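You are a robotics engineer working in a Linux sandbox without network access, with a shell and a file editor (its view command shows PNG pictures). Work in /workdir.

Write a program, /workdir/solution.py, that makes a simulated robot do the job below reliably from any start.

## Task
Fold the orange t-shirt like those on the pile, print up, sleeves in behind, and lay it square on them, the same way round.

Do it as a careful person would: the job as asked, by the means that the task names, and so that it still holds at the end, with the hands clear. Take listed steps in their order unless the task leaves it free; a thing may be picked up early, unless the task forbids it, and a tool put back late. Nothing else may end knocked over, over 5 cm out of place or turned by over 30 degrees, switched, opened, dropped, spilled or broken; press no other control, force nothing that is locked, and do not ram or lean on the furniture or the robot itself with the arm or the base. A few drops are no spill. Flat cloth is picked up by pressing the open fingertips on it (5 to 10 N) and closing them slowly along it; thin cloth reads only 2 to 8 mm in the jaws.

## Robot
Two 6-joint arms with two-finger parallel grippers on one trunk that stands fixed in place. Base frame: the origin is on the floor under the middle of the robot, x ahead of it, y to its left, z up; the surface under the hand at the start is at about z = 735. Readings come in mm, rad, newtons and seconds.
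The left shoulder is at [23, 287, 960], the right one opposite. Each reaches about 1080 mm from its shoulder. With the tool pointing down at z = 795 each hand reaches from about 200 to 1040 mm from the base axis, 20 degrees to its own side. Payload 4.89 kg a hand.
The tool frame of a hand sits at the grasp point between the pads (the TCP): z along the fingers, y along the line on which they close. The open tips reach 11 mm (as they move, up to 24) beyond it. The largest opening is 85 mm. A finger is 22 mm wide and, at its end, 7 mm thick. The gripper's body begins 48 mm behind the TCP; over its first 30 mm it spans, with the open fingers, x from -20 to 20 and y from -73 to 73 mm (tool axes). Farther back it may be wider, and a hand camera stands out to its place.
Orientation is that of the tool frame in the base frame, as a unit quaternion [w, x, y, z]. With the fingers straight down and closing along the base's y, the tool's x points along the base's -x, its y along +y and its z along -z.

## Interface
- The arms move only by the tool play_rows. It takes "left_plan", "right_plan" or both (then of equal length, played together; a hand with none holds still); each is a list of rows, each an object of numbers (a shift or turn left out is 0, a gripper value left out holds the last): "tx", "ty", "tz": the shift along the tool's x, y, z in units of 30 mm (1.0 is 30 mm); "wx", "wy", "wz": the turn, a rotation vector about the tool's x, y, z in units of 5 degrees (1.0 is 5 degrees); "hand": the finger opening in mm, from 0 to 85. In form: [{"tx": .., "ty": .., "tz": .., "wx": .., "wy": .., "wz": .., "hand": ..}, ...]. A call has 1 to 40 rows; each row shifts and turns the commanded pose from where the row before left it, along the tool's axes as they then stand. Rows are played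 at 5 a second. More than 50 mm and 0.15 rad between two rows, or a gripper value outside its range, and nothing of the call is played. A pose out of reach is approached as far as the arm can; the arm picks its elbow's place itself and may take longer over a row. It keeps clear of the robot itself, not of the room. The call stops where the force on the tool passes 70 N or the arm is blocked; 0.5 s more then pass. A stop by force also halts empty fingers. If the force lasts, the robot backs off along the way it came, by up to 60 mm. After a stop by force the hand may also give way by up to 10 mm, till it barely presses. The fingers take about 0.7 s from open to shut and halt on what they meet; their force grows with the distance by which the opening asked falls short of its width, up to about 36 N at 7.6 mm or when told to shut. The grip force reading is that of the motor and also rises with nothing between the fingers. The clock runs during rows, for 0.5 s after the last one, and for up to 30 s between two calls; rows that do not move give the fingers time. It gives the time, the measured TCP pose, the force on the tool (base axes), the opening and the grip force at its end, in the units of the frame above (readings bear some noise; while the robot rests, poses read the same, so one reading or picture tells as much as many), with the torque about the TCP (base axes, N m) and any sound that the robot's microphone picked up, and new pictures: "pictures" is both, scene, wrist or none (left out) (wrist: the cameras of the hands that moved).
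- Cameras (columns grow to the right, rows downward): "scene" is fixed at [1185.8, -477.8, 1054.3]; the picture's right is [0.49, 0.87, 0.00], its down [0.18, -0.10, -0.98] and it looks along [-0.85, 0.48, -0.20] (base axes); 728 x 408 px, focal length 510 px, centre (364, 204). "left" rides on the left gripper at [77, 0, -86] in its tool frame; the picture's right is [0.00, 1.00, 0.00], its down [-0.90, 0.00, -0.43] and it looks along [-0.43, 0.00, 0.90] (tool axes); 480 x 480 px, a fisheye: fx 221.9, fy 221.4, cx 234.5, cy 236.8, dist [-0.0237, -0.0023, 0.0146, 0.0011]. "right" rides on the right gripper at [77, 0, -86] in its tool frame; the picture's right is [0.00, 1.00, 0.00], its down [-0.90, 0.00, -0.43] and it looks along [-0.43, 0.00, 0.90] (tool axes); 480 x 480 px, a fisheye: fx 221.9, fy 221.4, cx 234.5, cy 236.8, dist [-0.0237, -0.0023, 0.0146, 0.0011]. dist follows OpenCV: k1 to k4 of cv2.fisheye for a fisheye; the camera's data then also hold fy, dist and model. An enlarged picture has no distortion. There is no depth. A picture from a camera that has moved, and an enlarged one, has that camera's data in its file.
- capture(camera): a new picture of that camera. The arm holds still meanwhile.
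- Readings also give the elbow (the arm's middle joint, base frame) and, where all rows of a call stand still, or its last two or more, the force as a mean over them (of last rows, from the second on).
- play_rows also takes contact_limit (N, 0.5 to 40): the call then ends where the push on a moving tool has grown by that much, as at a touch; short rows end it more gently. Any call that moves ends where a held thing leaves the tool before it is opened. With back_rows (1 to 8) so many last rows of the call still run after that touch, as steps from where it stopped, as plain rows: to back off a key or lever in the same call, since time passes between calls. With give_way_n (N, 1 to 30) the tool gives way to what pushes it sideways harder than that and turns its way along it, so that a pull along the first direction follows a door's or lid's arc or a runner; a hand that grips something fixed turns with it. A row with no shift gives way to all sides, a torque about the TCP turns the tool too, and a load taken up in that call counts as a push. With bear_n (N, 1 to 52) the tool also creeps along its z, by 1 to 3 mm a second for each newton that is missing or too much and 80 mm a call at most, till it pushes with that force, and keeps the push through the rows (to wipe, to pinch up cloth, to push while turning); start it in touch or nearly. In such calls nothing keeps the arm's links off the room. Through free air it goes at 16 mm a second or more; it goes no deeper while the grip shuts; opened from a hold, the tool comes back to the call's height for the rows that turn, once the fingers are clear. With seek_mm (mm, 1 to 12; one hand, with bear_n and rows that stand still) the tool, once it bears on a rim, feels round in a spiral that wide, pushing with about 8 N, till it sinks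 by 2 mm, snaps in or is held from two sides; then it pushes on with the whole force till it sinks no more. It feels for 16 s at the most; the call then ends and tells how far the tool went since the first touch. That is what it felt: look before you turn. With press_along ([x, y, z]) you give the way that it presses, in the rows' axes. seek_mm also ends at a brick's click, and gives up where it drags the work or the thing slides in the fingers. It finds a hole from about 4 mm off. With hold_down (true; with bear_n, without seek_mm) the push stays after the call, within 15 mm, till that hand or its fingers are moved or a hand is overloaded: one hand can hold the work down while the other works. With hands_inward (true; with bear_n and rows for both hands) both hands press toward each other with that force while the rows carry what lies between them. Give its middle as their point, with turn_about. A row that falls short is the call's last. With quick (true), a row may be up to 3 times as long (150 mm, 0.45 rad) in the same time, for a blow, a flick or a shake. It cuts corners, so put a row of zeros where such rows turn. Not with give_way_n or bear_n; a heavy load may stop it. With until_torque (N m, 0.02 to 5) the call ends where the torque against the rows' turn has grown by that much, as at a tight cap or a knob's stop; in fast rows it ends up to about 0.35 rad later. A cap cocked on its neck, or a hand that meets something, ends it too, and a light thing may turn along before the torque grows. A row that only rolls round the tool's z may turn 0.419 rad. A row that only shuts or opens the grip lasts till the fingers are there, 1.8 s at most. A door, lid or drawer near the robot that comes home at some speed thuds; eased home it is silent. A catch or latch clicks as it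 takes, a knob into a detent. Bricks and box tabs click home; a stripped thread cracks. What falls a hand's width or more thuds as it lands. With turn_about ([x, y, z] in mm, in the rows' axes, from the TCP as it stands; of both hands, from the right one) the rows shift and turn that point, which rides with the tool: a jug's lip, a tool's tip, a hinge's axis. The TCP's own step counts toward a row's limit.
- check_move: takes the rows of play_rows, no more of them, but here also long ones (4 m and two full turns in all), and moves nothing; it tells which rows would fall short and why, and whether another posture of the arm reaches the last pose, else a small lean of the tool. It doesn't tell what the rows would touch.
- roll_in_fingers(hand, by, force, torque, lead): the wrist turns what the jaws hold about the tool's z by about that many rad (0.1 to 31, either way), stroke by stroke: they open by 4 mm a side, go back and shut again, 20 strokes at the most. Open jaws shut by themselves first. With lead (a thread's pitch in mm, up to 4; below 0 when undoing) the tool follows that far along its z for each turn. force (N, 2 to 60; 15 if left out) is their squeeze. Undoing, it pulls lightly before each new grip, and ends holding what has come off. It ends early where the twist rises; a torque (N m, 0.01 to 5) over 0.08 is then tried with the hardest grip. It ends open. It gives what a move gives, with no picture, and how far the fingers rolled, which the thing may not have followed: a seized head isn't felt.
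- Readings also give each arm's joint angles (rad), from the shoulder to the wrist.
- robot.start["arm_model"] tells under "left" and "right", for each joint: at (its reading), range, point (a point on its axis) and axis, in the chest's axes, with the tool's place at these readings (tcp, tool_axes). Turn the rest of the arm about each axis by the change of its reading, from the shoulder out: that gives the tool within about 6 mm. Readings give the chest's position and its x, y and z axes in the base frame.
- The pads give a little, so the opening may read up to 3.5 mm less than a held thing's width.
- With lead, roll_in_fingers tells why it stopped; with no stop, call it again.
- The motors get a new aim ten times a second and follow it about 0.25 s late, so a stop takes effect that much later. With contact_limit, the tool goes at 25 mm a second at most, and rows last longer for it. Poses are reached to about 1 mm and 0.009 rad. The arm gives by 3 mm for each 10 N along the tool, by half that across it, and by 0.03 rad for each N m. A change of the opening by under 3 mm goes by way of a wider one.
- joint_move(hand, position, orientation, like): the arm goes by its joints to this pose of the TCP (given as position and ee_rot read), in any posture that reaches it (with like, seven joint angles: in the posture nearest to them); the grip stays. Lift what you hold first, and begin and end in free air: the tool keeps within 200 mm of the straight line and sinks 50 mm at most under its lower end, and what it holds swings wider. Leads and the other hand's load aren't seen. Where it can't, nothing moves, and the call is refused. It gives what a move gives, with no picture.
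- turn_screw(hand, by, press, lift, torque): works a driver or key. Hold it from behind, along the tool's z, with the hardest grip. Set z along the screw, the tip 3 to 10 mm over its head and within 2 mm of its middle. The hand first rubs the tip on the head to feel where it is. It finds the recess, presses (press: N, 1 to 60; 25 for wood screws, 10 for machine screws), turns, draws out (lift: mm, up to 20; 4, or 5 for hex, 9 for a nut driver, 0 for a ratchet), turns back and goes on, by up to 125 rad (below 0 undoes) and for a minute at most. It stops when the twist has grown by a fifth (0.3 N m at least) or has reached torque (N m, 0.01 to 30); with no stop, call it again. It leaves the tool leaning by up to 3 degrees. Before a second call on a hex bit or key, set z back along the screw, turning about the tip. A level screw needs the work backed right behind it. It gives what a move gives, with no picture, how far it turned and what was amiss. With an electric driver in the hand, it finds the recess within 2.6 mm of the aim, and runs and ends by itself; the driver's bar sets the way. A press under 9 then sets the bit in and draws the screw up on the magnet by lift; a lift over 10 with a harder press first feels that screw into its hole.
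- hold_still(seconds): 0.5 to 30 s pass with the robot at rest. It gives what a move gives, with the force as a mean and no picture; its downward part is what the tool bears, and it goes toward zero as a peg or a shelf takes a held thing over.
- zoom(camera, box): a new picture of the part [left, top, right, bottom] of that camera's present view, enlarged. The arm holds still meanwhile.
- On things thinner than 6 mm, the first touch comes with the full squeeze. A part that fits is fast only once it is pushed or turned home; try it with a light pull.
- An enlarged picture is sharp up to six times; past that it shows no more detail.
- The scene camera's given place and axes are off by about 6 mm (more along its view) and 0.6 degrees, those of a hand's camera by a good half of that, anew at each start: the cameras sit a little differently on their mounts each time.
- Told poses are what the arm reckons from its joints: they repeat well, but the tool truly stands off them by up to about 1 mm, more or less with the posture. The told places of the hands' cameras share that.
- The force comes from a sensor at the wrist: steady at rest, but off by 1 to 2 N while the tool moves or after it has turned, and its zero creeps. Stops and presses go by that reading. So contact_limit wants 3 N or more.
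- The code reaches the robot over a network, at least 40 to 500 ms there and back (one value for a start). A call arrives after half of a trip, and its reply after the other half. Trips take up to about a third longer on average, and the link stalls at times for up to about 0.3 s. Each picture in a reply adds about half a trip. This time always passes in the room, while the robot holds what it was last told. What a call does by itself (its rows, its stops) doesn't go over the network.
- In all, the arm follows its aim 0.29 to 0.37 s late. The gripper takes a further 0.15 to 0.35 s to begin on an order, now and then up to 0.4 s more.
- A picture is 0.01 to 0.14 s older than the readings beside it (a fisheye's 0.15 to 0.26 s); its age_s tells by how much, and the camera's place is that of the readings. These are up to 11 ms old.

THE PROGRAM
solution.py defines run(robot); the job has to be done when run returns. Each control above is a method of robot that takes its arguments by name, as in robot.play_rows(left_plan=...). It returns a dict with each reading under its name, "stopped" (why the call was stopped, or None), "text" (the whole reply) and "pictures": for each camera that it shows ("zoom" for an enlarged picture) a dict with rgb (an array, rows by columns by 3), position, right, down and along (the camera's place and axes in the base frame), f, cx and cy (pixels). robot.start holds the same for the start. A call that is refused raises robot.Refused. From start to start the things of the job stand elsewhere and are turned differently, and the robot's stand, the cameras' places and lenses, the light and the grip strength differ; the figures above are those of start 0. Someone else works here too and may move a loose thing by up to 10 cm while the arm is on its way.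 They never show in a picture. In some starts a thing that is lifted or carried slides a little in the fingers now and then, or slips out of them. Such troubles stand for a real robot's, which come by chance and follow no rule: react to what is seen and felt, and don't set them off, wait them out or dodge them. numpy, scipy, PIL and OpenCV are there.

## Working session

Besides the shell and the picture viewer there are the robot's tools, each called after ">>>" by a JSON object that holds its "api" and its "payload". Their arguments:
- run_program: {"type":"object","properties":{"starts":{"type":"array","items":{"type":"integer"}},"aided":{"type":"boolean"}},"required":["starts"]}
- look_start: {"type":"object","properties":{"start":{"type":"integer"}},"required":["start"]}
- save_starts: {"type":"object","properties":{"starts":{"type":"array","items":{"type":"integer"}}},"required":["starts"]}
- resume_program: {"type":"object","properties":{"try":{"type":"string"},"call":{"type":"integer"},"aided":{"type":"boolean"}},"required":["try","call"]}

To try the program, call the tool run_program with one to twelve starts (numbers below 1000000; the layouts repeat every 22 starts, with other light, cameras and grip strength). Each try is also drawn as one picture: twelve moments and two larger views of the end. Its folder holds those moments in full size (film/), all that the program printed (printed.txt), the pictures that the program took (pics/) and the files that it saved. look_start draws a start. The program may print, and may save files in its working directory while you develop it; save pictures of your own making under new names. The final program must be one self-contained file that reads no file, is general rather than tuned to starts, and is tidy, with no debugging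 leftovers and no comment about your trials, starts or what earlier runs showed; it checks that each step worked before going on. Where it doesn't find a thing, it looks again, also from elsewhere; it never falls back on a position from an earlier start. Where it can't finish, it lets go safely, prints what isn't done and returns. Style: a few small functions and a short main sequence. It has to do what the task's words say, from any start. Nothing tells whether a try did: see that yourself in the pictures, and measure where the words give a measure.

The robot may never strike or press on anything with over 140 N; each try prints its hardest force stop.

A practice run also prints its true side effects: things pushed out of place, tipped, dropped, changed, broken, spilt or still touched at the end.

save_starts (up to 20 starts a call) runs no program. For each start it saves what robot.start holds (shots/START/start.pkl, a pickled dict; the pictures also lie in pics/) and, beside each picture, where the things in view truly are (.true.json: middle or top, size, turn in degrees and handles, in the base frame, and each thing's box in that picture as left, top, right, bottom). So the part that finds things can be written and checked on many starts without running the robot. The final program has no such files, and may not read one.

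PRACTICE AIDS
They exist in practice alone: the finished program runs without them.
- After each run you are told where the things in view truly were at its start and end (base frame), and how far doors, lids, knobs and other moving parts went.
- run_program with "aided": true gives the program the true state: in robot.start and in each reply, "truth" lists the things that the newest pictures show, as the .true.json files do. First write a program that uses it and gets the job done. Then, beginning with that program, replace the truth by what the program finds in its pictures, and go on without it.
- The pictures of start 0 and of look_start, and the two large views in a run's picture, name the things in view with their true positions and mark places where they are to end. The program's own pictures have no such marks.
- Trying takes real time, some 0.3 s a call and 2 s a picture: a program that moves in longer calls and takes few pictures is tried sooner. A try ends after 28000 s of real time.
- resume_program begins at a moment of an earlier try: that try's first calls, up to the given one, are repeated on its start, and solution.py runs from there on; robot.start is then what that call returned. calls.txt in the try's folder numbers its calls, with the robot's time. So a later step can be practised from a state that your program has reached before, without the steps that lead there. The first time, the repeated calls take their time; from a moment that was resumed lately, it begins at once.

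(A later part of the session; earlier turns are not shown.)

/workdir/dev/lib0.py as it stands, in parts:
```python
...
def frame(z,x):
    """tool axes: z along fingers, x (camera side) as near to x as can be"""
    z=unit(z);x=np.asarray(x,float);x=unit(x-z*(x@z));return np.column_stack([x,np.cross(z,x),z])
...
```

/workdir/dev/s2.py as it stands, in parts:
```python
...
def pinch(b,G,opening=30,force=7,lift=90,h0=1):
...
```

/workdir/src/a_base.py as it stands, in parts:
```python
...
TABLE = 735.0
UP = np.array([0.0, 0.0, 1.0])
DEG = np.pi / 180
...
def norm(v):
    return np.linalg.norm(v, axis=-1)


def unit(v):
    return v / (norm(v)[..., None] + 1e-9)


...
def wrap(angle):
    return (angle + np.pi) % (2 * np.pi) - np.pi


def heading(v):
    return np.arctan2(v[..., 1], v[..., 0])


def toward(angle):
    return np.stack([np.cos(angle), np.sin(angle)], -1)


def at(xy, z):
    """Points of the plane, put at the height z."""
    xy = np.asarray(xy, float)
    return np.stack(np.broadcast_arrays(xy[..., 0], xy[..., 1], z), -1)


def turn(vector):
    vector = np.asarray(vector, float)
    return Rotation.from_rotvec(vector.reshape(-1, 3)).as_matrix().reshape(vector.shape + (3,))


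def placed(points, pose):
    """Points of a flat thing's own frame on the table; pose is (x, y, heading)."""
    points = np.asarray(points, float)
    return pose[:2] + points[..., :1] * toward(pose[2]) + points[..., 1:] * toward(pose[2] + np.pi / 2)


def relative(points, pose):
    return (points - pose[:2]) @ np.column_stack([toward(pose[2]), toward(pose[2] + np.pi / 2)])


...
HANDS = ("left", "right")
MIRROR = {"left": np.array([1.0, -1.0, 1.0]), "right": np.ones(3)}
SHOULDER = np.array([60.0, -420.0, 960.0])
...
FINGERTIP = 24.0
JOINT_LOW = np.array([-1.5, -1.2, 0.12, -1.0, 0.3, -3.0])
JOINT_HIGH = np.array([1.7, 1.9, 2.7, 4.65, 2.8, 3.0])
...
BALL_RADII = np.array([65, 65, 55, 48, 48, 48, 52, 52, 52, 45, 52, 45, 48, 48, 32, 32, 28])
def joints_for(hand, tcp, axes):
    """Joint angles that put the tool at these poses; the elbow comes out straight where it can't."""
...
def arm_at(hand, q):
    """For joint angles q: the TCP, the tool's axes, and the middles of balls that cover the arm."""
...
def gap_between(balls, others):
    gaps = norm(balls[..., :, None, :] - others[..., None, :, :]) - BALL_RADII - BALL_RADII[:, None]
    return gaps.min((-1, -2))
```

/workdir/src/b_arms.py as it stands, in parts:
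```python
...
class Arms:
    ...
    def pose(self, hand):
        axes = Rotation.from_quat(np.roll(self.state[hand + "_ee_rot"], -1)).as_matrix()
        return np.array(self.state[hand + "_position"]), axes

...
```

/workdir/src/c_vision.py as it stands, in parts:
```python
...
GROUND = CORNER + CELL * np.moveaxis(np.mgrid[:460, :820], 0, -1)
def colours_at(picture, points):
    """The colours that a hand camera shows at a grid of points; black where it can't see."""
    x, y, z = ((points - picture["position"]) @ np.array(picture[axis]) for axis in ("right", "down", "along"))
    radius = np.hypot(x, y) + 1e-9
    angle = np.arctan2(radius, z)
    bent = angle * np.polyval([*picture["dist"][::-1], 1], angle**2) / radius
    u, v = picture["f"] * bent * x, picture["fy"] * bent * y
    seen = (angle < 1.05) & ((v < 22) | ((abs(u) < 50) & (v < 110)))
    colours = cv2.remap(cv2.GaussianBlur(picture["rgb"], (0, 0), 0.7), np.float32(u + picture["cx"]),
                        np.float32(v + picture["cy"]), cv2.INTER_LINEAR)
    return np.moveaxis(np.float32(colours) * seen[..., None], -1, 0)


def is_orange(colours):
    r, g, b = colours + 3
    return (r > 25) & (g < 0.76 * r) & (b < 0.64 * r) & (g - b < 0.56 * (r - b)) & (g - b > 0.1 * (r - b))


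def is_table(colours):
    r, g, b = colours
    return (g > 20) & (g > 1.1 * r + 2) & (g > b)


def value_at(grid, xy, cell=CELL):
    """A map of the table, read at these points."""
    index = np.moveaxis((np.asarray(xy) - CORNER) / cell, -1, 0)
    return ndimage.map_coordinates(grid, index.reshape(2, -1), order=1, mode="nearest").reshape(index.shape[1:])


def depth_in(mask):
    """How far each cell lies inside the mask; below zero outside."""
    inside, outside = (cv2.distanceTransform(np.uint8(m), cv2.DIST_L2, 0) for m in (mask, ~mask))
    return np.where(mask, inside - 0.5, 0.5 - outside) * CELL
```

View /workdir/v/a.png

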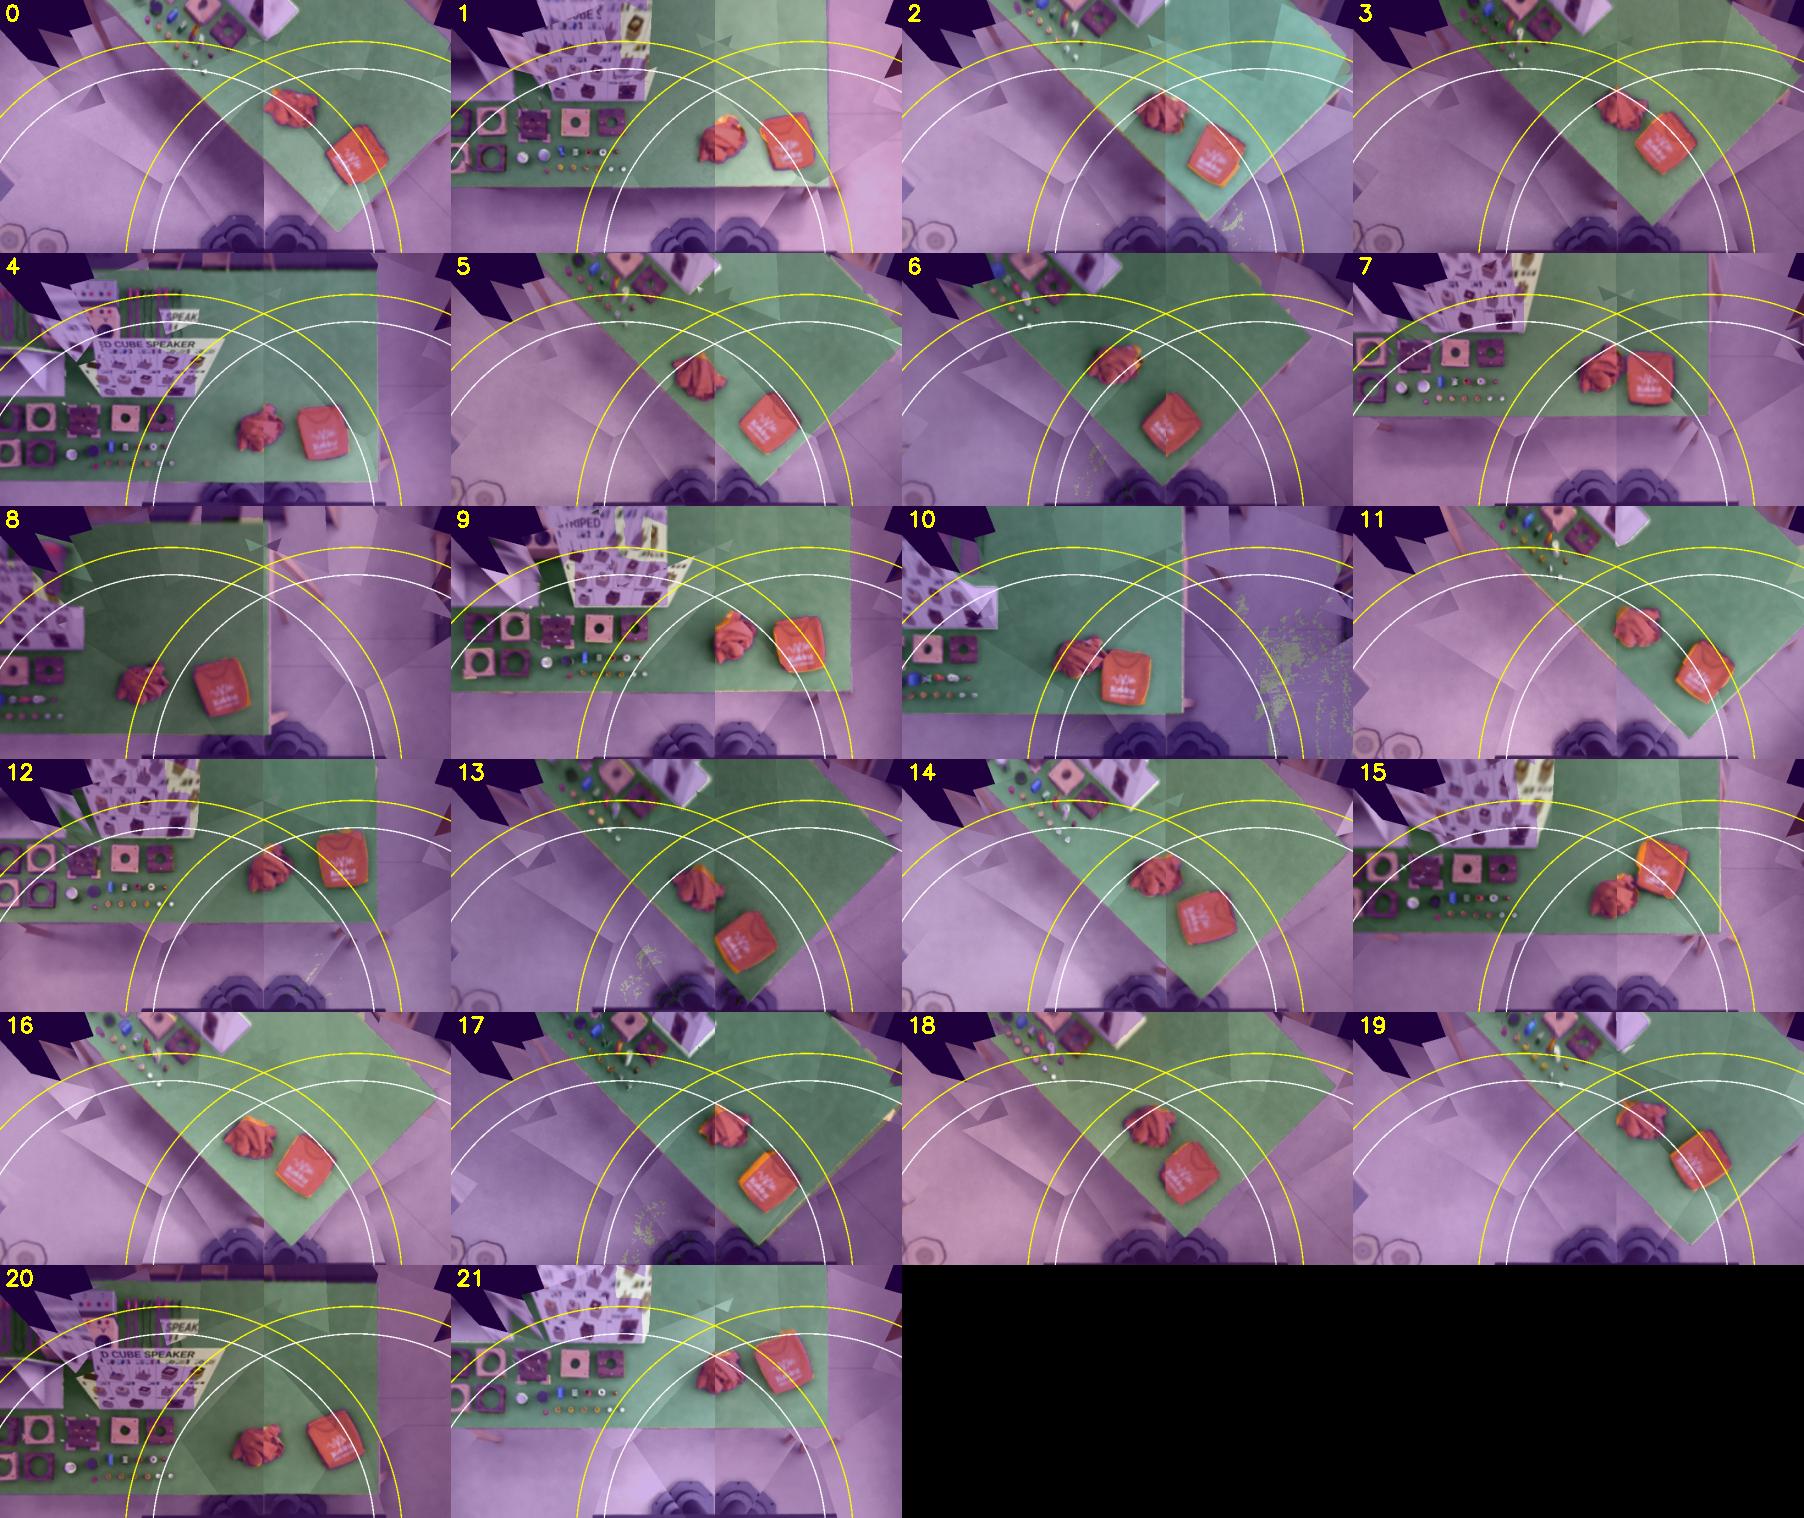

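```bash
cd /workdir && cat >> src/c_vision.py <<'E'
def largest(mask):
    labels, count = ndimage.label(mask)
    return labels == 1 + np.bincount(labels.ravel())[1:].argmax() if count else mask


def trace(corners, step=12):
    """Points along the line through these corners."""
    corners = np.asarray(corners, float)
    lengths = np.r_[0, np.cumsum(norm(np.diff(corners, axis=0)))]
    marks = np.linspace(0, lengths[-1], int(lengths[-1] / step) + 1)
    return np.column_stack([np.interp(marks, lengths, column) for column in corners.T])


def rectangle(size):
    return trace(np.array([[1, 1], [1, -1], [-1, -1], [-1, 1], [1, 1]]) * size / 2)


def refine(outline, depth, pose):
    """The pose near the given one at which the outline lies best on the border of a depth map."""
    return optimize.least_squares(lambda p: value_at(depth, placed(outline, p)), pose,
                                  loss="cauchy", f_scale=5, x_scale=[1, 1, 0.005]).x


def locate(outline, depth):
    """The best pose for an outline whose origin lies in the cloth, and its mean misfit."""
    def misfit(points):
        return np.minimum(abs(value_at(depth, points)), 20).mean(-1)

    spots = GROUND[::4, ::4][depth[::4, ::4] >= min(30, depth[::4, ::4].max())]
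    angles = np.arange(0, 360, 6) * DEG
    scores = np.array([misfit(spots[:, None] + placed(outline, np.r_[0, 0, angle])) for angle in angles])
    poses = [refine(outline, depth, np.r_[spots[scores[i].argmin()], angles[i]]) for i in scores.min(1).argsort()[:6]]
    best = min(poses, key=lambda pose: misfit(placed(outline, pose)))
    return best, misfit(placed(outline, best))


def cloth_in(picture, height):
    """Maps of the cloth and of the print on it, for cloth that lies so high over the table."""
    colours = colours_at(picture, at(GROUND, TABLE + height))
    orange = is_orange(colours)
    cloth = ndimage.binary_opening(ndimage.binary_fill_holes(orange) & ~is_table(colours), iterations=2)
    whiteness = (colours[2] + 3) / (colours[0] + 3)
    plain = np.median(whiteness[orange]) if orange.any() else 0
    return cloth, ndimage.binary_erosion(cloth, iterations=5) & (whiteness > plain + 0.4 * (1 - plain))


E
cat > dev/truths.py <<'E'
PILES={0:(584,-417,-143),1:(654,-336,-76),2:(593,-234,-120),3:(645,-224,-136),4:(479,-273,-79),5:(521,-242,-136),6:(518,-22,-136),7:(721,-161,-90),8:(470,191,-72),9:(664,-391,-80),10:(517,187,-96),11:(542,-403,-125),12:(831,-369,-83),13:(468,-142,-147),14:(569,-185,-162),15:(797,-209,-105),16:(601,-192,-125),17:(526,-249,-137),18:(558,-104,-140),19:(618,-381,-145),20:(504,-329,-63),21:(850,-290,-66)}
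E
cat > /tmp/t.py <<'E'
import pickle,glob,time
for f in 'a_base','b_arms','c_vision': exec(open(f'/workdir/src/{f}.py').read())
exec(open('/workdir/dev/truths.py').read())
ims=[]
for s in range(21):
    V,W=pickle.load(open(glob.glob(f'/workdir/runs/02[12]_start{s}/views.pkl')[0],'rb'))
    T=np.array(PILES[s],float);T[2]=(T[2]+90)*DEG;o=[]
    for k,p in enumerate(W):
        t0=time.time()
        c,pr=cloth_in(p,34);c=largest(c&(norm(GROUND-T[:2])<400));pr&=c;d=depth_in(c);pose,m=locate(rectangle([244,215]),d)
        r=relative(GROUND[pr],pose);r=r[(abs(r)<100).all(1)]
        if r[:,0].mean()>0: pose[2]+=np.pi;r=-r
        o.append(f'{relative(pose[:2],T).round()} {wrap(pose[2]-T[2])/DEG:.1f} m{m:.1f} pr{r.mean(0).round()}{len(r)}')
        if k==0:
            G=placed(np.moveaxis(np.mgrid[150:-150:-1.2,150:-150:-1.2],0,-1),T);im=np.moveaxis(colours_at(p,at(G,TABLE+34)),0,-1).astype('u1')[:,:,::-1].copy()
            for q in relative(placed(rectangle([244,215]),pose),T): cv2.circle(im,(int((150-q[1])/1.2),int((150-q[0])/1.2)),1,(255,255,0))
            ims.append(im)
    print(s,' | '.join(o),round(time.time()-t0,2))
cv2.imwrite('/workdir/v/a.png',np.vstack([np.hstack(ims[i:i+7]) for i in range(0,21,7)]))
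E
python3 /tmp/t.py
```

```text
0 [ 4. -4.] 5.0 m9.0 pr[-46.  11.]725 | [3. 4.] 0.5 m8.3 pr[-51.   4.]697 | [ 3. -3.] -1.5 m8.4 pr[-52.   0.]698 0.25
1 [-1. 16.] 87.7 m9.1 pr[-20.  43.]721 | [8. 4.] -3.7 m8.8 pr[-52.  -3.]696 | [-1.  5.] -2.6 m8.3 pr[-51.  -2.]793 0.26
2 [-4. 16.] 87.8 m9.0 pr[-15.  45.]948 | [ 8. -5.] 4.4 m8.7 pr[-48.  13.]833 | [3. 7.] -2.3 m8.7 pr[-51.   2.]919 0.26
3 [-2. -6.] 4.0 m8.5 pr[-46.  12.]646 | [ 7. -1.] -1.8 m7.9 pr[-54.   2.]520 | [-4. -1.] 1.4 m8.2 pr[-45.   6.]600 0.27
4 [ 1. 22.] 87.6 m8.7 pr[-18.  42.]714 | [ 1. 24.] 86.2 m8.8 pr[-19.  45.]753 | [ 0. 20.] 86.6 m8.8 pr[-20.  45.]755 0.25
5 [ 7. 20.] 87.0 m8.6 pr[-20.  45.]736 | [ 2. 29.] 86.6 m8.9 pr[-20.  47.]610 | [-5. 16.] 87.6 m8.6 pr[-20.  44.]719 0.29
6 [ 1. 15.] 86.3 m9.0 pr[-17.  47.]613 | [ 3. 21.] 86.9 m9.1 pr[-17.  47.]644 | [-5. 19.] 86.7 m8.8 pr[-18.  45.]681 0.25
7 [ 1. 25.] 87.5 m8.8 pr[-21.  44.]654 | [-1. 21.] 86.3 m9.1 pr[-19.  46.]653 | [ 2. 18.] 87.0 m8.7 pr[-19.  45.]650 0.23
8 [ 3. -5.] 4.4 m8.6 pr[-46.  12.]748 | [6. 5.] -3.6 m8.2 pr[-52.   0.]597 | [ 3. -1.] -2.9 m8.1 pr[-53.   0.]753 0.32
9 [ 2. 19.] 87.8 m9.1 pr[-14.  44.]738 | [-1.  1.] 3.3 m9.1 pr[-48.  12.]721 | [ 3. -2.] -2.4 m8.6 pr[-53.   2.]706 0.31
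10 [ 4. 20.] 86.9 m7.7 pr[-18.  45.]833 | [ 3. 25.] 86.8 m7.8 pr[-18.  47.]808 | [-3. 18.] 86.4 m7.4 pr[-19.  44.]843 0.3
11 [-6. 21.] 87.5 m8.9 pr[-17.  45.]812 | [ 3. 16.] 86.1 m9.1 pr[-18.  46.]872 | [ 3. 25.] 87.2 m8.8 pr[-18.  44.]832 0.28
12 [ 1. -5.] 5.1 m9.1 pr[-46.  11.]678 | [8. 2.] -3.4 m9.0 pr[-53.  -0.]758 | [7. 3.] -3.0 m8.4 pr[-54.  -1.]743 0.25
13 [ 0. -5.] 4.9 m8.2 pr[-46.  12.]581 | [-2.  3.] -2.9 m7.6 pr[-45.   2.]563 | [ 1. -1.] -0.7 m8.3 pr[-52.   3.]651 0.25
14 [ 2. 23.] 87.5 m9.2 pr[-16.  46.]627 | [2. 1.] -1.4 m8.6 pr[-53.   3.]535 | [ 0. 14.] 86.9 m9.0 pr[-18.  45.]612 0.28
15 [-3. 17.] 87.8 m9.0 pr[-16.  45.]633 | [7. 0.] -1.5 m9.1 pr[-53.   2.]668 | [1. 0.] 2.7 m9.0 pr[-50.   7.]702 0.26
16 [-3. 15.] 86.7 m8.7 pr[-18.  46.]674 | [ 7. 20.] 87.0 m9.1 pr[-17.  48.]545 | [-5. 23.] 86.3 m8.8 pr[-19.  46.]668 0.25
17 [-1. -3.] 4.7 m9.1 pr[-46.  13.]713 | [ 3. -1.] -3.2 m8.3 pr[-53.   0.]609 | [ 6. -1.] -3.0 m8.8 pr[-52.   1.]718 0.26
18 [ 3. -1.] -1.9 m7.3 pr[-50.   5.]608 | [4. 0.] 0.1 m6.6 pr[-49.   8.]576 | [ 0. -0.] 0.6 m7.2 pr[-49.   6.]631 0.28
19 [-3. -4.] 2.3 m7.7 pr[-47.  10.]787 | [ 6. -0.] -1.8 m7.0 pr[-50.   5.]731 | [-0.  4.] -0.4 m7.2 pr[-48.   4.]780 0.37
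20 [-0. 16.] 87.8 m8.8 pr[-17.  44.]491 | [ 3. 22.] 87.6 m8.9 pr[-17.  46.]654 | [-2. 21.] 86.5 m9.0 pr[-18.  47.]644 0.27
```

View /workdir/v/a.png

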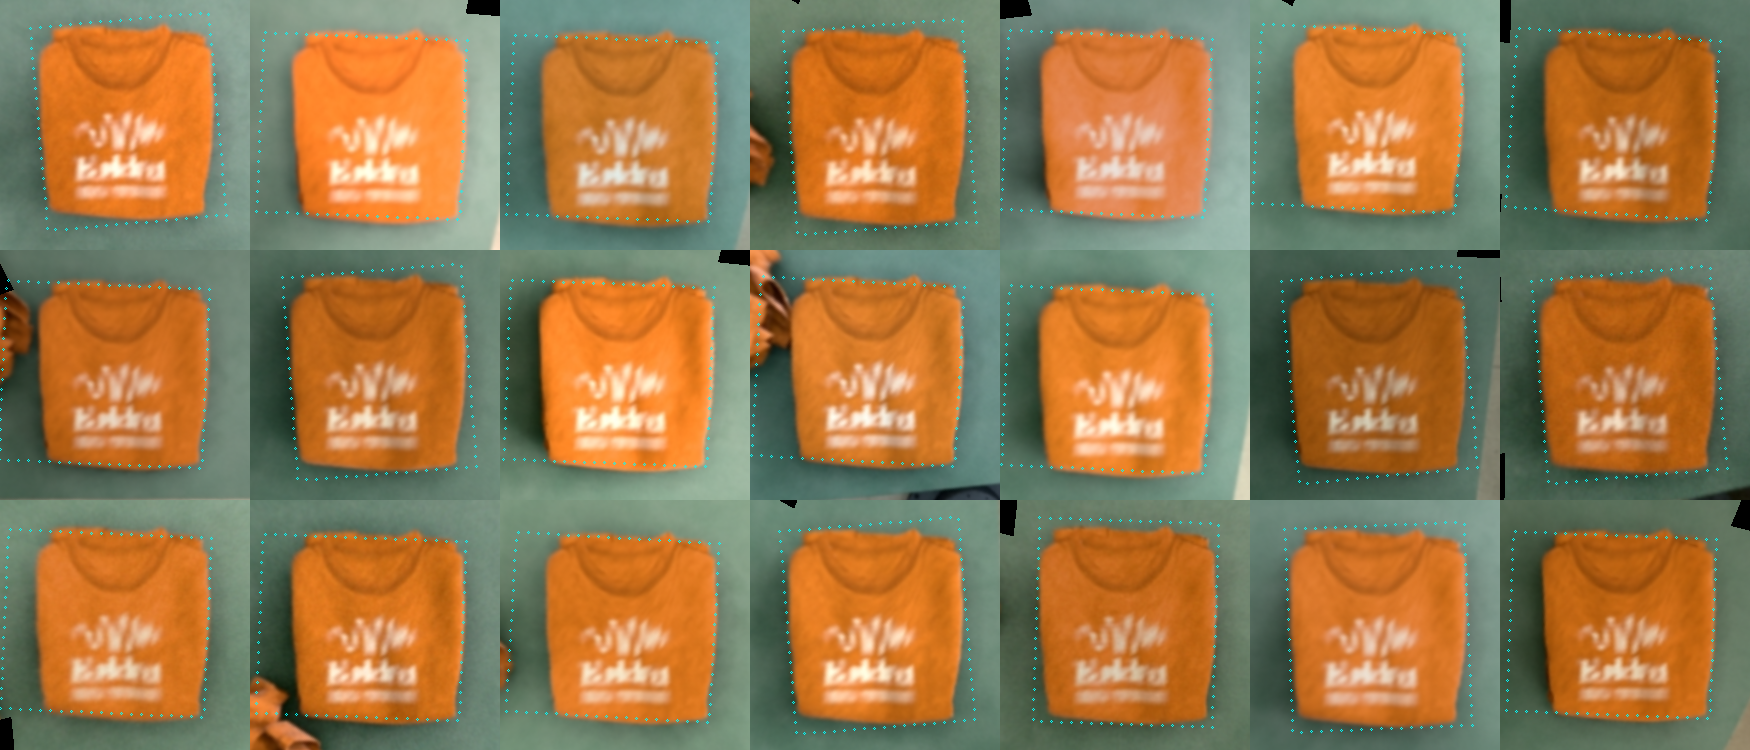

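```bash
cd /workdir && cat > src/d_room.py <<'E'
# ---------------------------------------------------------------- the table and what stands on it

FOLDED = np.array([226.0, 200.0])
PILE_HEIGHT = 41.0
VOXEL = 10.0


def find_pile(cloth, ink):
    """The pose of the pile, heading for its collars, and how badly its outline fits."""
    depth = depth_in(cloth)
    pose, _ = locate(rectangle(FOLDED), depth)
    marks = relative(GROUND[ink], pose)
    marks = marks[norm(marks) < 100]
    if len(marks) < 100:
        return pose, np.inf
    pose[2] += np.round(heading(-marks.mean(0)) / (np.pi / 2)) * np.pi / 2
    pose = refine(rectangle(FOLDED), depth, pose)
    return pose, np.median(abs(value_at(depth, placed(rectangle(FOLDED), pose))))


class Room:
    """Where the table is free, and how far everything is from the other things on it."""

    def __init__(self, pictures):
        views = [colours_at(picture, at(GROUND, TABLE)) for picture in pictures]
        seen = sum(view.any(0) for view in views)
        bare = sum(map(is_table, views)) >= np.clip(seen / 2, 1, 2)
        bare = largest(ndimage.binary_opening(bare, iterations=2))
        hull = cv2.convexHull(np.int32(np.argwhere(bare)[:, ::-1]))
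        self.table = depth_in(cv2.fillConvexPoly(np.zeros(bare.shape, np.uint8), hull, 1) > 0)
        orange = ndimage.binary_fill_holes(sum(map(is_orange, views)) > seen / 2)
        labels, count = ndimage.label(depth_in(orange) > 30)
        areas = np.bincount(labels.ravel()) * CELL**2
        self.cloth = depth_in((labels > 0) & (areas[labels] > 9000)) > -30
        things = ndimage.binary_opening(~bare & (self.table > 25) & (depth_in(self.cloth) < -45))
        self.free = np.minimum(self.table, -depth_in(things))
        self.heights = self.heights_of(depth_in(things)[::4, ::4] > -15, pictures)
        self.pile = None
        self.space = self.space_over(self.heights)

    @staticmethod
    def heights_of(things, pictures):
        """A thing ends where the table shows behind it."""
        levels = np.arange(20, 400, VOXEL)
        points = at(GROUND[::4, ::4][things][:, None], TABLE + levels)
        empty = np.any([is_table(colours_at(picture, points)) for picture in pictures], 0)
        heights = np.zeros(things.shape)
        heights[things] = np.maximum(40, np.where(empty, 0, levels).max(1))
        return ndimage.median_filter(heights, 3)

    @staticmethod
    def space_over(heights):
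        return ndimage.distance_transform_edt(np.arange(0, 560, VOXEL) > heights[..., None]) * VOXEL

    def set_pile(self, pose):
        self.pile = pose
        self.off_pile = (abs(relative(GROUND, pose)) - FOLDED / 2 - 12).max(-1)
        self.space = self.space_over(np.maximum(self.heights, PILE_HEIGHT * (self.off_pile[::4, ::4] < 0)))

    def clearance(self, balls):
        """How far an arm stays from the table and the things on it."""
        index = np.rint((balls - [*CORNER, TABLE]) / VOXEL).astype(int)
        index = np.clip(index, 0, np.array(self.space.shape) - 1)
        return (self.space[tuple(np.moveaxis(index, -1, 0))] - BALL_RADII).min(-1)


E
cat > dev/load.py <<'E'
import pickle,glob,time,sys
for _f in sorted(glob.glob('/workdir/src/*.py')): exec(compile(open(_f).read(),_f,'exec'))
exec(open('/workdir/dev/truths.py').read())
def views(s): return pickle.load(open(glob.glob(f'/workdir/runs/02[12]_start{s}/views.pkl')[0],'rb'))
def true_pile(s):
    T=np.array(PILES[s%22],float);T[2]=(T[2]+90)*DEG;return T
def grid(ims,n,out='/workdir/v/a.png'):
    ims=list(ims)+[ims[0]*0]*(-len(ims)%n);cv2.imwrite(out,np.vstack([np.hstack(ims[i:i+n]) for i in range(0,len(ims),n)]))
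E
cat > /tmp/t.py <<'E'
exec(open('/workdir/dev/load.py').read())
ims=[];rooms={}
for s in range(22):
    V,W=views(s);t0=time.time();r=Room(V);t1=time.time()
    c=GROUND[r.cloth].mean(0)
    p=min(V,key=lambda p:norm(np.array(p['position'][:2])-c))
    cl,ink=cloth_in(p,34);cl&=depth_in(r.cloth)>-40
    pose,m=find_pile(cl,ink);T=true_pile(s);o=''
    if W:
        cl,ink=cloth_in(W[0],34);p2,m2=find_pile(cl&(norm(GROUND-T[:2])<300),ink);o=f'{relative(p2[:2],T).round()} {wrap(p2[2]-T[2])/DEG:.1f} {m2:.1f}'
    print(s,f'{t1-t0:.1f}s',relative(pose[:2],T).round(),f'{wrap(pose[2]-T[2])/DEG:.1f} {m:.1f} |',o)
    r.set_pile(p2 if W else pose);rooms[s]=r.__dict__
    H=cv2.resize(r.heights,None,fx=4,fy=4,interpolation=0)
    im=cv2.applyColorMap(np.uint8(H/400*255),cv2.COLORMAP_JET);im[(H==0)]=0;im[(r.free>0)&(H==0)]=90;im[r.cloth]=(0,120,255);im[abs(r.off_pile)<3]=255
    im=cv2.resize(im[::-1,::-1],None,fx=.4,fy=.4,interpolation=cv2.INTER_AREA);cv2.putText(im,str(s),(5,170),0,.7,(0,255,255),2);ims.append(im)
grid(ims,5);pickle.dump(rooms,open('/tmp/rooms.pkl','wb'))
E
python3 /tmp/t.py
```

```text
0 0.9s [ 7. -4.] -2.0 3.5 | [ 3. -1.] -1.0 2.3
1 0.9s [-6.  2.] -1.4 3.0 | [-3. -5.] -1.8 2.2
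2 0.8s [-9. -6.] -0.7 1.9 | [-5. -4.] -1.9 2.4
3 0.8s [-2. -6.] -2.2 3.6 | [-3. -4.] -2.4 2.6
4 1.0s [-0.  2.] -2.3 2.4 | [ 1. -0.] -0.4 2.5
5 0.8s [ 7. -7.] -1.3 2.2 | [ 6. -3.] -1.3 2.7
6 0.9s [-4. -4.] -1.7 2.9 | [-0. -6.] -1.8 2.4
7 0.8s [-6.  3.] -3.0 3.3 | [-0.  3.] -0.4 2.9
8 1.0s [-1. -3.] -2.7 3.0 | [ 2. -4.] -2.2 2.5
9 0.8s [ 1. -3.] -2.8 2.5 | [ 1. -1.] -2.2 2.3
10 0.9s [-5. -3.] -1.2 2.7 | [ 3. -2.] -1.3 2.8
11 0.9s [-1.  4.] -1.6 3.4 | [-7.  1.] -1.4 2.4
12 0.9s [-2. -0.] -1.6 3.0 | [-1. -4.] -1.6 2.6
13 0.8s [-1. -6.] -1.4 3.5 | [-0. -4.] -1.4 2.4
14 0.8s [2. 0.] -2.3 3.3 | [1. 4.] -1.4 2.7
15 0.8s [-11.  -4.] -1.7 3.2 | [-4. -3.] -1.1 2.6
16 0.8s [-9. -7.] -1.0 2.3 | [-4. -7.] -0.7 2.3
17 0.7s [-1.  0.] -2.4 2.8 | [-2. -0.] -1.6 2.6
18 0.6s [-0. -0.] -1.8 4.0 | [-0. -4.] -2.6 2.9
19 0.7s [-2.  0.] -1.7 4.2 | [-4. -3.] -2.4 3.0
20 1.0s [-1. -3.] -2.4 2.5 | [-1. -4.] -1.6 2.2
21 0.8s [-22. -28.] -1.2 2.9 | 
```

View /workdir/v/a.png

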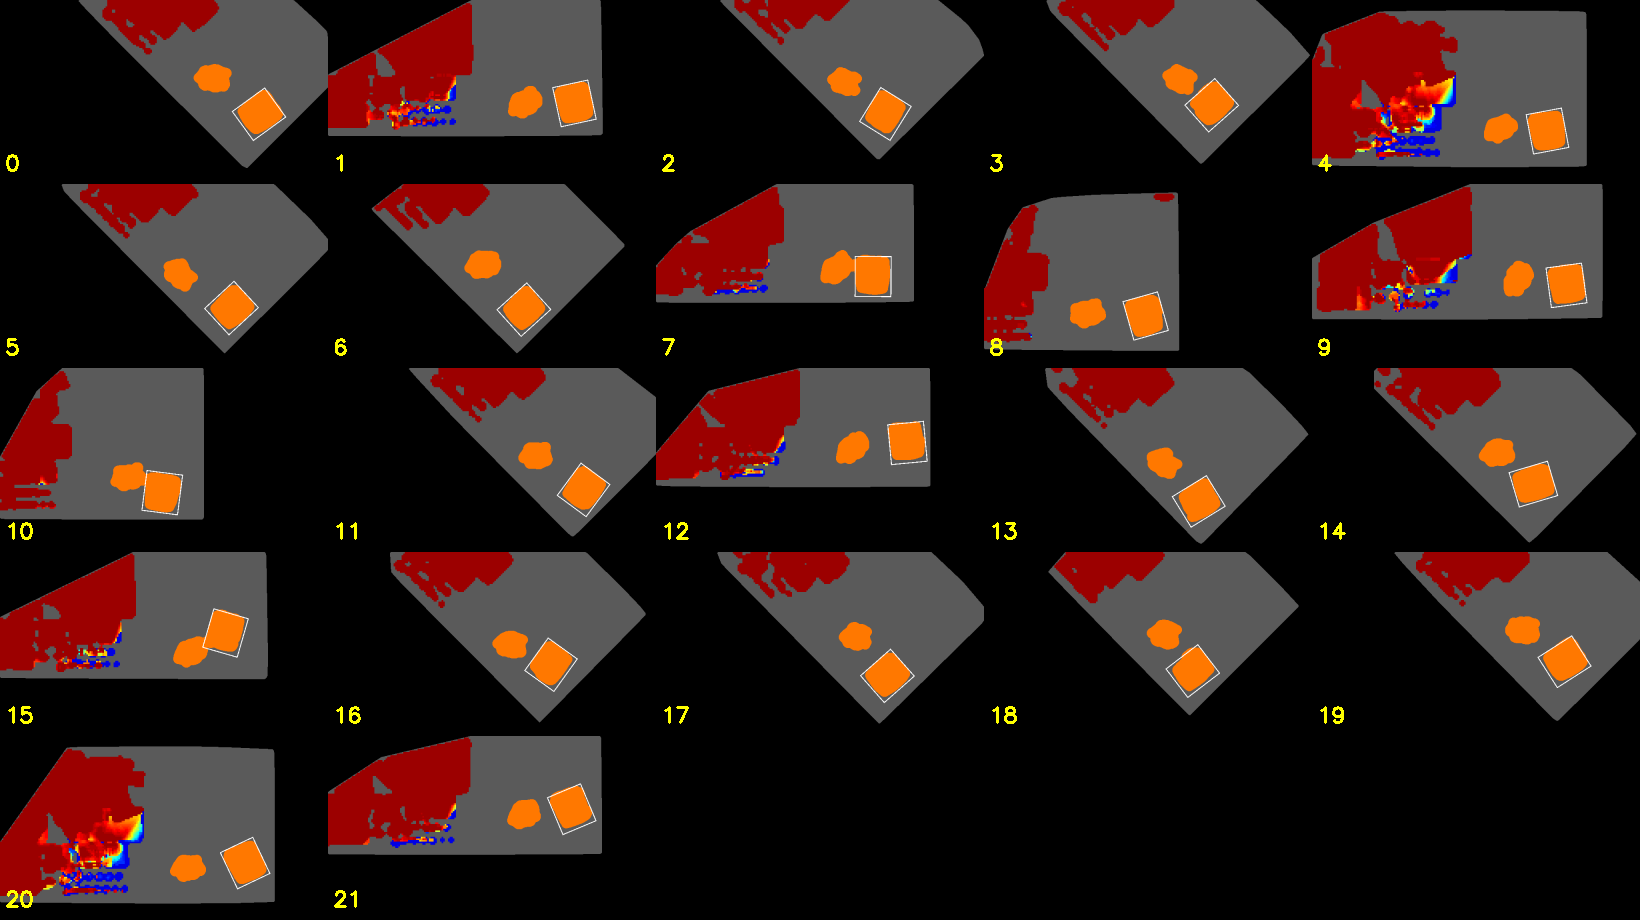

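```bash
cd /workdir && python3 - <<'E'
s=open('src/d_room.py').read()
s=s.replace("""        levels = np.arange(20, 400, VOXEL)""","""        levels = np.arange(40, 330, VOXEL)""").replace("""np.maximum(40, np.where(empty, 0, levels).max(1))
        return ndimage.median_filter(heights, 3)""","""np.where(empty, levels, levels[-1]).min(1)
        return ndimage.maximum_filter(heights, 3) * things""")
open('src/d_room.py','w').write(s)
E
sed -i 's/21:(850,-290,-66)/21:(841,-324,-66)/' dev/truths.py; python3 /tmp/t.py >/dev/null
cat > src/e_plan.py <<'E'
# ---------------------------------------------------------------- planning a grip and its way

# Where the shut fingertips go, beginning at the pinch. yaw is the heading of the gripped edge's outward
# normal, lean tips the hand that way, and ease tells how freely it may tip toward its shoulder for reach.
Way = namedtuple("Way", "tips yaw lean ease")
Grip = namedtuple("Grip", "way tcps axes")

# Ways to hold the hand: the camera's side, the tilt along the edge, the tip for reach, the share of the lean.
STYLES = np.array(list(product((1, -1), np.array([0, 18, -18, 28, -30, 37, -42, -54]) * DEG,
                               np.array([0, 20, 40, 62]) * DEG, (1, 0.3))))
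STYLE_COST = (STYLES[:, 1] / 0.7)**2 + (STYLES[:, 2] / 0.9)**2 + (1 - STYLES[:, 3])
BITE = 27.0


def postures(room, hand, way):
    """The best styles in which this hand can go the way: their costs, TCPs, axes and balls."""
    side, tilt, ease, share = STYLES.T[..., None, None]
    homeward = at(unit((SHOULDER * MIRROR[hand] - way.tips)[:, :2]), 0)
    lean = np.where(np.arange(len(way.lean))[:, None], share, 1) * way.lean[:, None]
    axes = (turn(ease * way.ease[:, None] * np.cross(UP, homeward)) @ turn(way.yaw[:, None] * UP)
            @ turn(lean * [0, 1, 0]) @ turn(-side * tilt * [1, 0, 0])
            @ turn(side * np.pi / 2 * UP) @ np.diag([1, -1, -1]))
    tcps = way.tips - FINGERTIP * axes[..., 2]
    q = joints_for(hand, tcps, axes)
    fine = ((q > JOINT_LOW) & (q < JOINT_HIGH)).all((1, 2)) & (abs(np.diff(q, axis=1)) < 2).all((1, 2))
    balls = arm_at(hand, q[fine])[2]
    clear = room.clearance(balls).min(1)
    cost = STYLE_COST[fine] + crowding(clear, 8, 30) + crowding(q[fine, :, 2].min(1), 0.22, 0.5)
    best = [i for i in cost.argsort()[:16] if cost[i] < np.inf]
    return cost[best], tcps[fine][best], axes[fine][best], balls[best]


def crowding(gap, least, ample):
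    return np.where(gap < least, np.inf, 1.5 * np.clip((ample - gap) / (ample - least), 0, 1))


def plan(room, ways):
    """Give each of one or two ways to a hand: the cost and the grip of each hand; infinite if it can't be done."""
    best = np.inf, None
    for hands in permutations(HANDS, len(ways)):
        options = [postures(room, hand, way) for hand, way in zip(hands, ways)]
        cost = options[0][0]
        if len(ways) == 2:
            cost = cost[:, None] + options[1][0] + crowding(
                gap_between(options[0][3][:, None], options[1][3]).min(-1), 12, 50)
        if cost.size and cost.min() < best[0]:
            picks = np.unravel_index(cost.argmin(), cost.shape)
            best = cost.min(), {hand: Grip(way, option[1][i], option[2][i])
                                for hand, way, option, i in zip(hands, ways, options, picks)}
    return best


def fold_way(edge, outward, flap, thickness, pull=0.0):
    """Turn a flap of that width over, from a point of its edge; pull first draws the whole shirt along."""
    angles = np.array([0, 35, 65, 90, 120, 150, 180]) * DEG
    radius = flap - BITE
    along = np.where(angles > 0, pull, 0) + radius * np.cos(angles) - flap
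    high = 0.85 * radius * np.sin(angles) + thickness * angles / np.pi
    return Way(at(edge + along[:, None] * toward(outward), TABLE + high), np.full(7, outward),
               -35 * DEG * angles / np.pi, np.array([0, 0.3, 0.6, 0.7, 0.7, 0.5, 0.4]))


def hang_ways(holds, source, target, drop, spin, floor=0.0):
    """Lift the cloth till it hangs free, turn it by spin, and trail it down onto the table.

    holds are the gripped points (x, y, yaw) in a frame that is carried from the pose source to the pose target;
    the cloth ends up stretched out behind that frame.
    """
    ahead = np.r_[toward(target[2]), 0]
    end = np.r_[target[:2], source[2] + spin]
    start = end - (drop + 15) * ahead
    poses = [source, *np.linspace(source, start, 5), start + 0.5 * drop * ahead, end - 35 * ahead, end]
    high = np.r_[0, 0.55 * drop, [drop + 60] * 3, floor + np.array([drop + 15, 0.62 * drop, 45, 18])]
    lean = np.r_[np.zeros(6), 15, 25, 30] * DEG
    ease = np.r_[0, 0.7, 1, 1, 1, 1, 0.8, 0.5, 0.45]
    return [Way(at([placed(hold[:2] - BITE * toward(hold[2]), pose) for pose in poses], TABLE + high),
                np.array(poses)[:, 2] + hold[2], lean, ease) for hold in np.asarray(holds, float)]


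E
cat > /tmp/f.py <<'E'
exec(open('/workdir/dev/load.py').read())
HALF=np.array([[228,0],[230,35],[238,57],[230,70],[198,170],[130,285],[46,230],[70,178],[-238,167],[-238,0]],float)
OUT=trace(np.r_[HALF,(HALF*[1,-1])[::-1]],25)
rooms=pickle.load(open('/tmp/rooms.pkl','rb'))
def side(pose,s): return [fold_way(placed([120,s*280],pose),pose[2]+s*np.pi/2,176,22),fold_way(placed([-212,s*167],pose),pose[2]+s*np.pi/2,63,18)]
def half(pose,pull): return [fold_way(placed([-238,s*72],pose),pose[2]+np.pi,228,34,pull) for s in(1,-1)]
def tail(w): return Way(*[a[4:] for a in w])
def lay(pose): return [tail(w) for w in hang_ways([[160,s*235,s*.54] for s in(1,-1)],pose,pose,385,0)]
def put(r,pose,pull):
    src=np.r_[placed([-pull,0],pose),pose[2]];tg=np.r_[placed([-113,0],r.pile),r.pile[2]+np.pi];sp=wrap(tg[2]-src[2])
    return min(plan(r,hang_ways([[0,0,np.pi]],src,tg,220,x,41))[0] for x in(sp,sp-2*np.pi*np.sign(sp)))
def job(s):
    r=Room.__new__(Room);r.__dict__=rooms[s];t0=time.time();res=[];cnt=np.zeros(6,int)
    for a in np.arange(0,360,15):
      for c in GROUND[::16,::16].reshape(-1,2):
        if max(norm(c-[60,420]),norm(c-[60,-420]))>1080: continue
        pose=np.r_[c,a*DEG];P=placed(OUT,pose)
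        if value_at(r.free,P).min()<20 or value_at(r.off_pile,P).min()<10: continue
        cs=[];cnt[0]+=1
        for f in (lambda:plan(r,side(pose,1))[0],lambda:plan(r,side(pose,-1))[0],lambda:plan(r,lay(pose))[0],lambda:min(plan(r,half(pose,p))[0]+p/200+put(r,pose,p) for p in(0,100,200))):
            cs.append(f())
            if cs[-1]==np.inf: break
            cnt[len(cs)]+=1
        else: res.append((sum(cs),*c,a,*cs))
    res.sort();o=f'L{s} {cnt} {time.time()-t0:.0f}s'
    for k in (1,-1):
        b=[x for x in res if k*np.cos(x[3]*DEG)>-.01]
        o+=f' | {len(b)} '+(' '.join(f'{v:.1f}'.replace('.0','') for v in b[0]) if b else '')
    return o+' angles '+str(sorted({int(x[3]) for x in res}))
from multiprocessing import Pool
with Pool(2) as p:
    for o in p.imap(job,map(int,sys.argv[1:])): print(o,flush=True)
E
OMP_NUM_THREADS=1 timeout 560 python3 /tmp/f.py $(seq 0 21)
```

```text
L0 [30 12  0  0  0  0] 3s | 0  | 0  angles []
L1 [244  46   1   1   1   0] 7s | 1 11.4 790 -10 345 3.4 2.1 4.1 1.9 | 0  angles [345]
L2 [55 13  0  0  0  0] 2s | 0  | 0  angles []
L3 [10  5  0  0  0  0] 2s | 0  | 0  angles []
L4 [376  85   2   2   0   0] 10s | 0  | 0  angles []
L5 [99 21  0  0  0  0] 4s | 0  | 0  angles []
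L6 [437  60   0   0   0   0] 9s | 0  | 0  angles []
L7 [13  1  0  0  0  0] 2s | 0  | 0  angles []
L8 [16  9  2  0  0  0] 2s | 0  | 0  angles []
L9 [48  4  0  0  0  0] 3s | 0  | 0  angles []
L10 [19  5  0  0  0  0] 2s | 0  | 0  angles []
L11 [53 17  0  0  0  0] 3s | 0  | 0  angles []
L12 [117  22   0   0   0   0] 3s | 0  | 0  angles []
L13 [255  41   0   0   0   0] 6s | 0  | 0  angles []
L14 [21  3  3  3  0  0] 2s | 0  | 0  angles []
L15 [17  7  1  0  0  0] 2s | 0  | 0  angles []
L16 [24  7  1  1  1  0] 2s | 0  | 1 11.8 630 -130 240 2.1 1.7 0.9 7.2 angles [240]
L17 [99 20  0  0  0  0] 4s | 0  | 0  angles []
L18 [120  11   0   0   0   0] 3s | 0  | 0  angles []
L19 [10  6  1  0  0  0] 2s | 0  | 0  angles []
L20 [450 123   8   7   7   0] 15s | 2 5.7 590 70 75 0.7 0.5 2.3 2.3 | 6 2.5 550 30 165 0.3 0.6 1 0.7 angles [75, 90, 165, 180]
L21 [26  3  0  0  0  0] 2s | 0  | 0  angles []
```

```bash
cd /workdir && cat > /tmp/g.py <<'E'
exec(open('/workdir/dev/load.py').read())
for n in (14,17,18):
    L=open(f'/workdir/runs/0{n}_start42/log.txt').read().split('\n')
    for i,l in enumerate(L):
        if l.startswith('['):
            B=[arm_at(h,np.delete(eval(L[i+1+k].split(' q ')[1]),2))[2] for k,h in enumerate(HANDS)]
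            g=norm(B[0][:,None]-B[1])-BALL_RADII-BALL_RADII[:,None]
            print(n,l[:10],g.min().round(),np.unravel_index(g.argmin(),g.shape),L[i+3][:160] if '!' in L[i+3] else '')
E
python3 /tmp/g.py | sed 's/np.int64//g'
python3 - <<'E'
s=open('/tmp/f.py').read()
s=s.replace("if max(norm(c-[60,420]),norm(c-[60,-420]))>1080","if min(norm(c-[60,420]),norm(c-[60,-420]))>1000")
s=s.replace("(lambda:plan(r,side(pose,1))[0],lambda:plan(r,side(pose,-1))[0],lambda:plan(r,lay(pose))[0],","(lambda:plan(r,lay(pose))[0],lambda:sum(plan(r,[w])[0] for w in side(pose,1)),lambda:sum(plan(r,[w])[0] for w in side(pose,-1)),lambda:min(plan(r,[fold_way(placed([-238,0],pose),pose[2]+np.pi,228,34,p)])[0]+put(r,pose,p) for p in(0,200)),")
open('/tmp/f.py','w').write(s)
E
OMP_NUM_THREADS=1 timeout 560 python3 /tmp/f.py $(seq 0 21)
```

```text
14 [near] t=9 114.0 ((9), (1)) 
14 [pinched]  127.0 ((9), (1)) 
14 [mid] t=10 118.0 ((9), (1)) 
14 [folded] t 29.0 ((9), (1)) 
14 [over] t=1 123.0 ((15), (14)) 
17 [near] t=1 35.0 ((7), (12)) 
17 [pinched]  32.0 ((7), (11)) 
17 [folded] t 15.0 ((7), (11)) 
17 [over] t=1 -13.0 ((7), (10)) 
18 [near] t=1 124.0 ((14), (15)) 
18 [pinched]  125.0 ((14), (15)) 
18 [folded] t 124.0 ((15), (14)) 
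18 [over] t=1 124.0 ((15), (14)) 
L0 [220   0   0   0   0   0] 5s | 0  | 0  angles []
L1 [168  19  14   5   5   2] 6s | 1 10.4 790 -10 345 4.1 2.2 2 0.2 1.9 | 1 11.7 710 70 180 2.5 2.6 1.1 3.1 2.5 angles [180, 345]
L2 [326   0   0   0   0   0] 4s | 0  | 0  angles []
L3 [57  5  5  5  3  0] 4s | 0  | 0  angles []
L4 [389  15   7   4   1   1] 5s | 1 16.1 870 -170 15 6.9 1.3 1.3 1.7 4.8 | 0  angles [15]
L5 [505   2   2   2   2   2] 7s | 2 13.5 870 -10 15 3.9 3.8 2.4 0.9 2.5 | 0  angles [0, 15]
L6 [398   3   2   2   2   2] 6s | 2 10.7 830 190 330 5.4 1.3 1.2 0.5 2.3 | 0  angles [0, 330]
L7 [11  0  0  0  0  0] 2s | 0  | 0  angles []
L8 [539  50  28  13  13   8] 9s | 3 5.5 710 470 330 1.8 0.5 0.3 0 2.9 | 5 8.8 710 470 135 3.5 0.6 1.4 0 3.2 angles [120, 135, 315, 330]
L9 [89  0  0  0  0  0] 3s | 0  | 0  angles []
L10 [687  18   5   0   0   0] 9s | 0  | 0  angles []
L11 [436   2   1   1   1   1] 6s | 1 10.4 870 -130 15 3 1.8 2.1 0.9 2.7 | 0  angles [15]
L12 [76  3  2  1  0  0] 3s | 0  | 0  angles []
L13 [668  25  14  14  13  12] 9s | 10 6.7 790 -330 45 2.5 0.5 2 0 1.8 | 2 9.5 790 -370 240 2.9 1.5 0.7 0 4.4 angles [15, 30, 45, 60, 240]
L14 [193   3   3   3   0   0] 4s | 0  | 0  angles []
L15 [15  2  1  1  0  0] 3s | 0  | 0  angles []
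L16 [118   1   1   1   1   1] 4s | 0  | 1 12.2 630 -130 240 0.9 1.7 1.7 0.8 7.2 angles [240]
L17 [536   3   3   3   3   3] 8s | 3 13.5 870 -10 15 3.9 3.8 2.4 0.9 2.5 | 0  angles [0, 15]
L18 [349   0   0   0   0   0] 5s | 0  | 0  angles []
L19 [129   6   6   6   2   2] 5s | 0  | 2 10 670 -370 225 0.8 1.7 1.2 1 5.3 angles [210, 225]
L20 [461  32  14   8   8   7] 9s | 2 6 590 70 75 2.3 0.5 0.5 0.5 2.3 | 6 2.3 590 30 165 1 0.6 0.5 0 0.2 angles [75, 90, 165, 180]
L21 [18  1  0  0  0  0] 3s | 0  | 0  angles []
```

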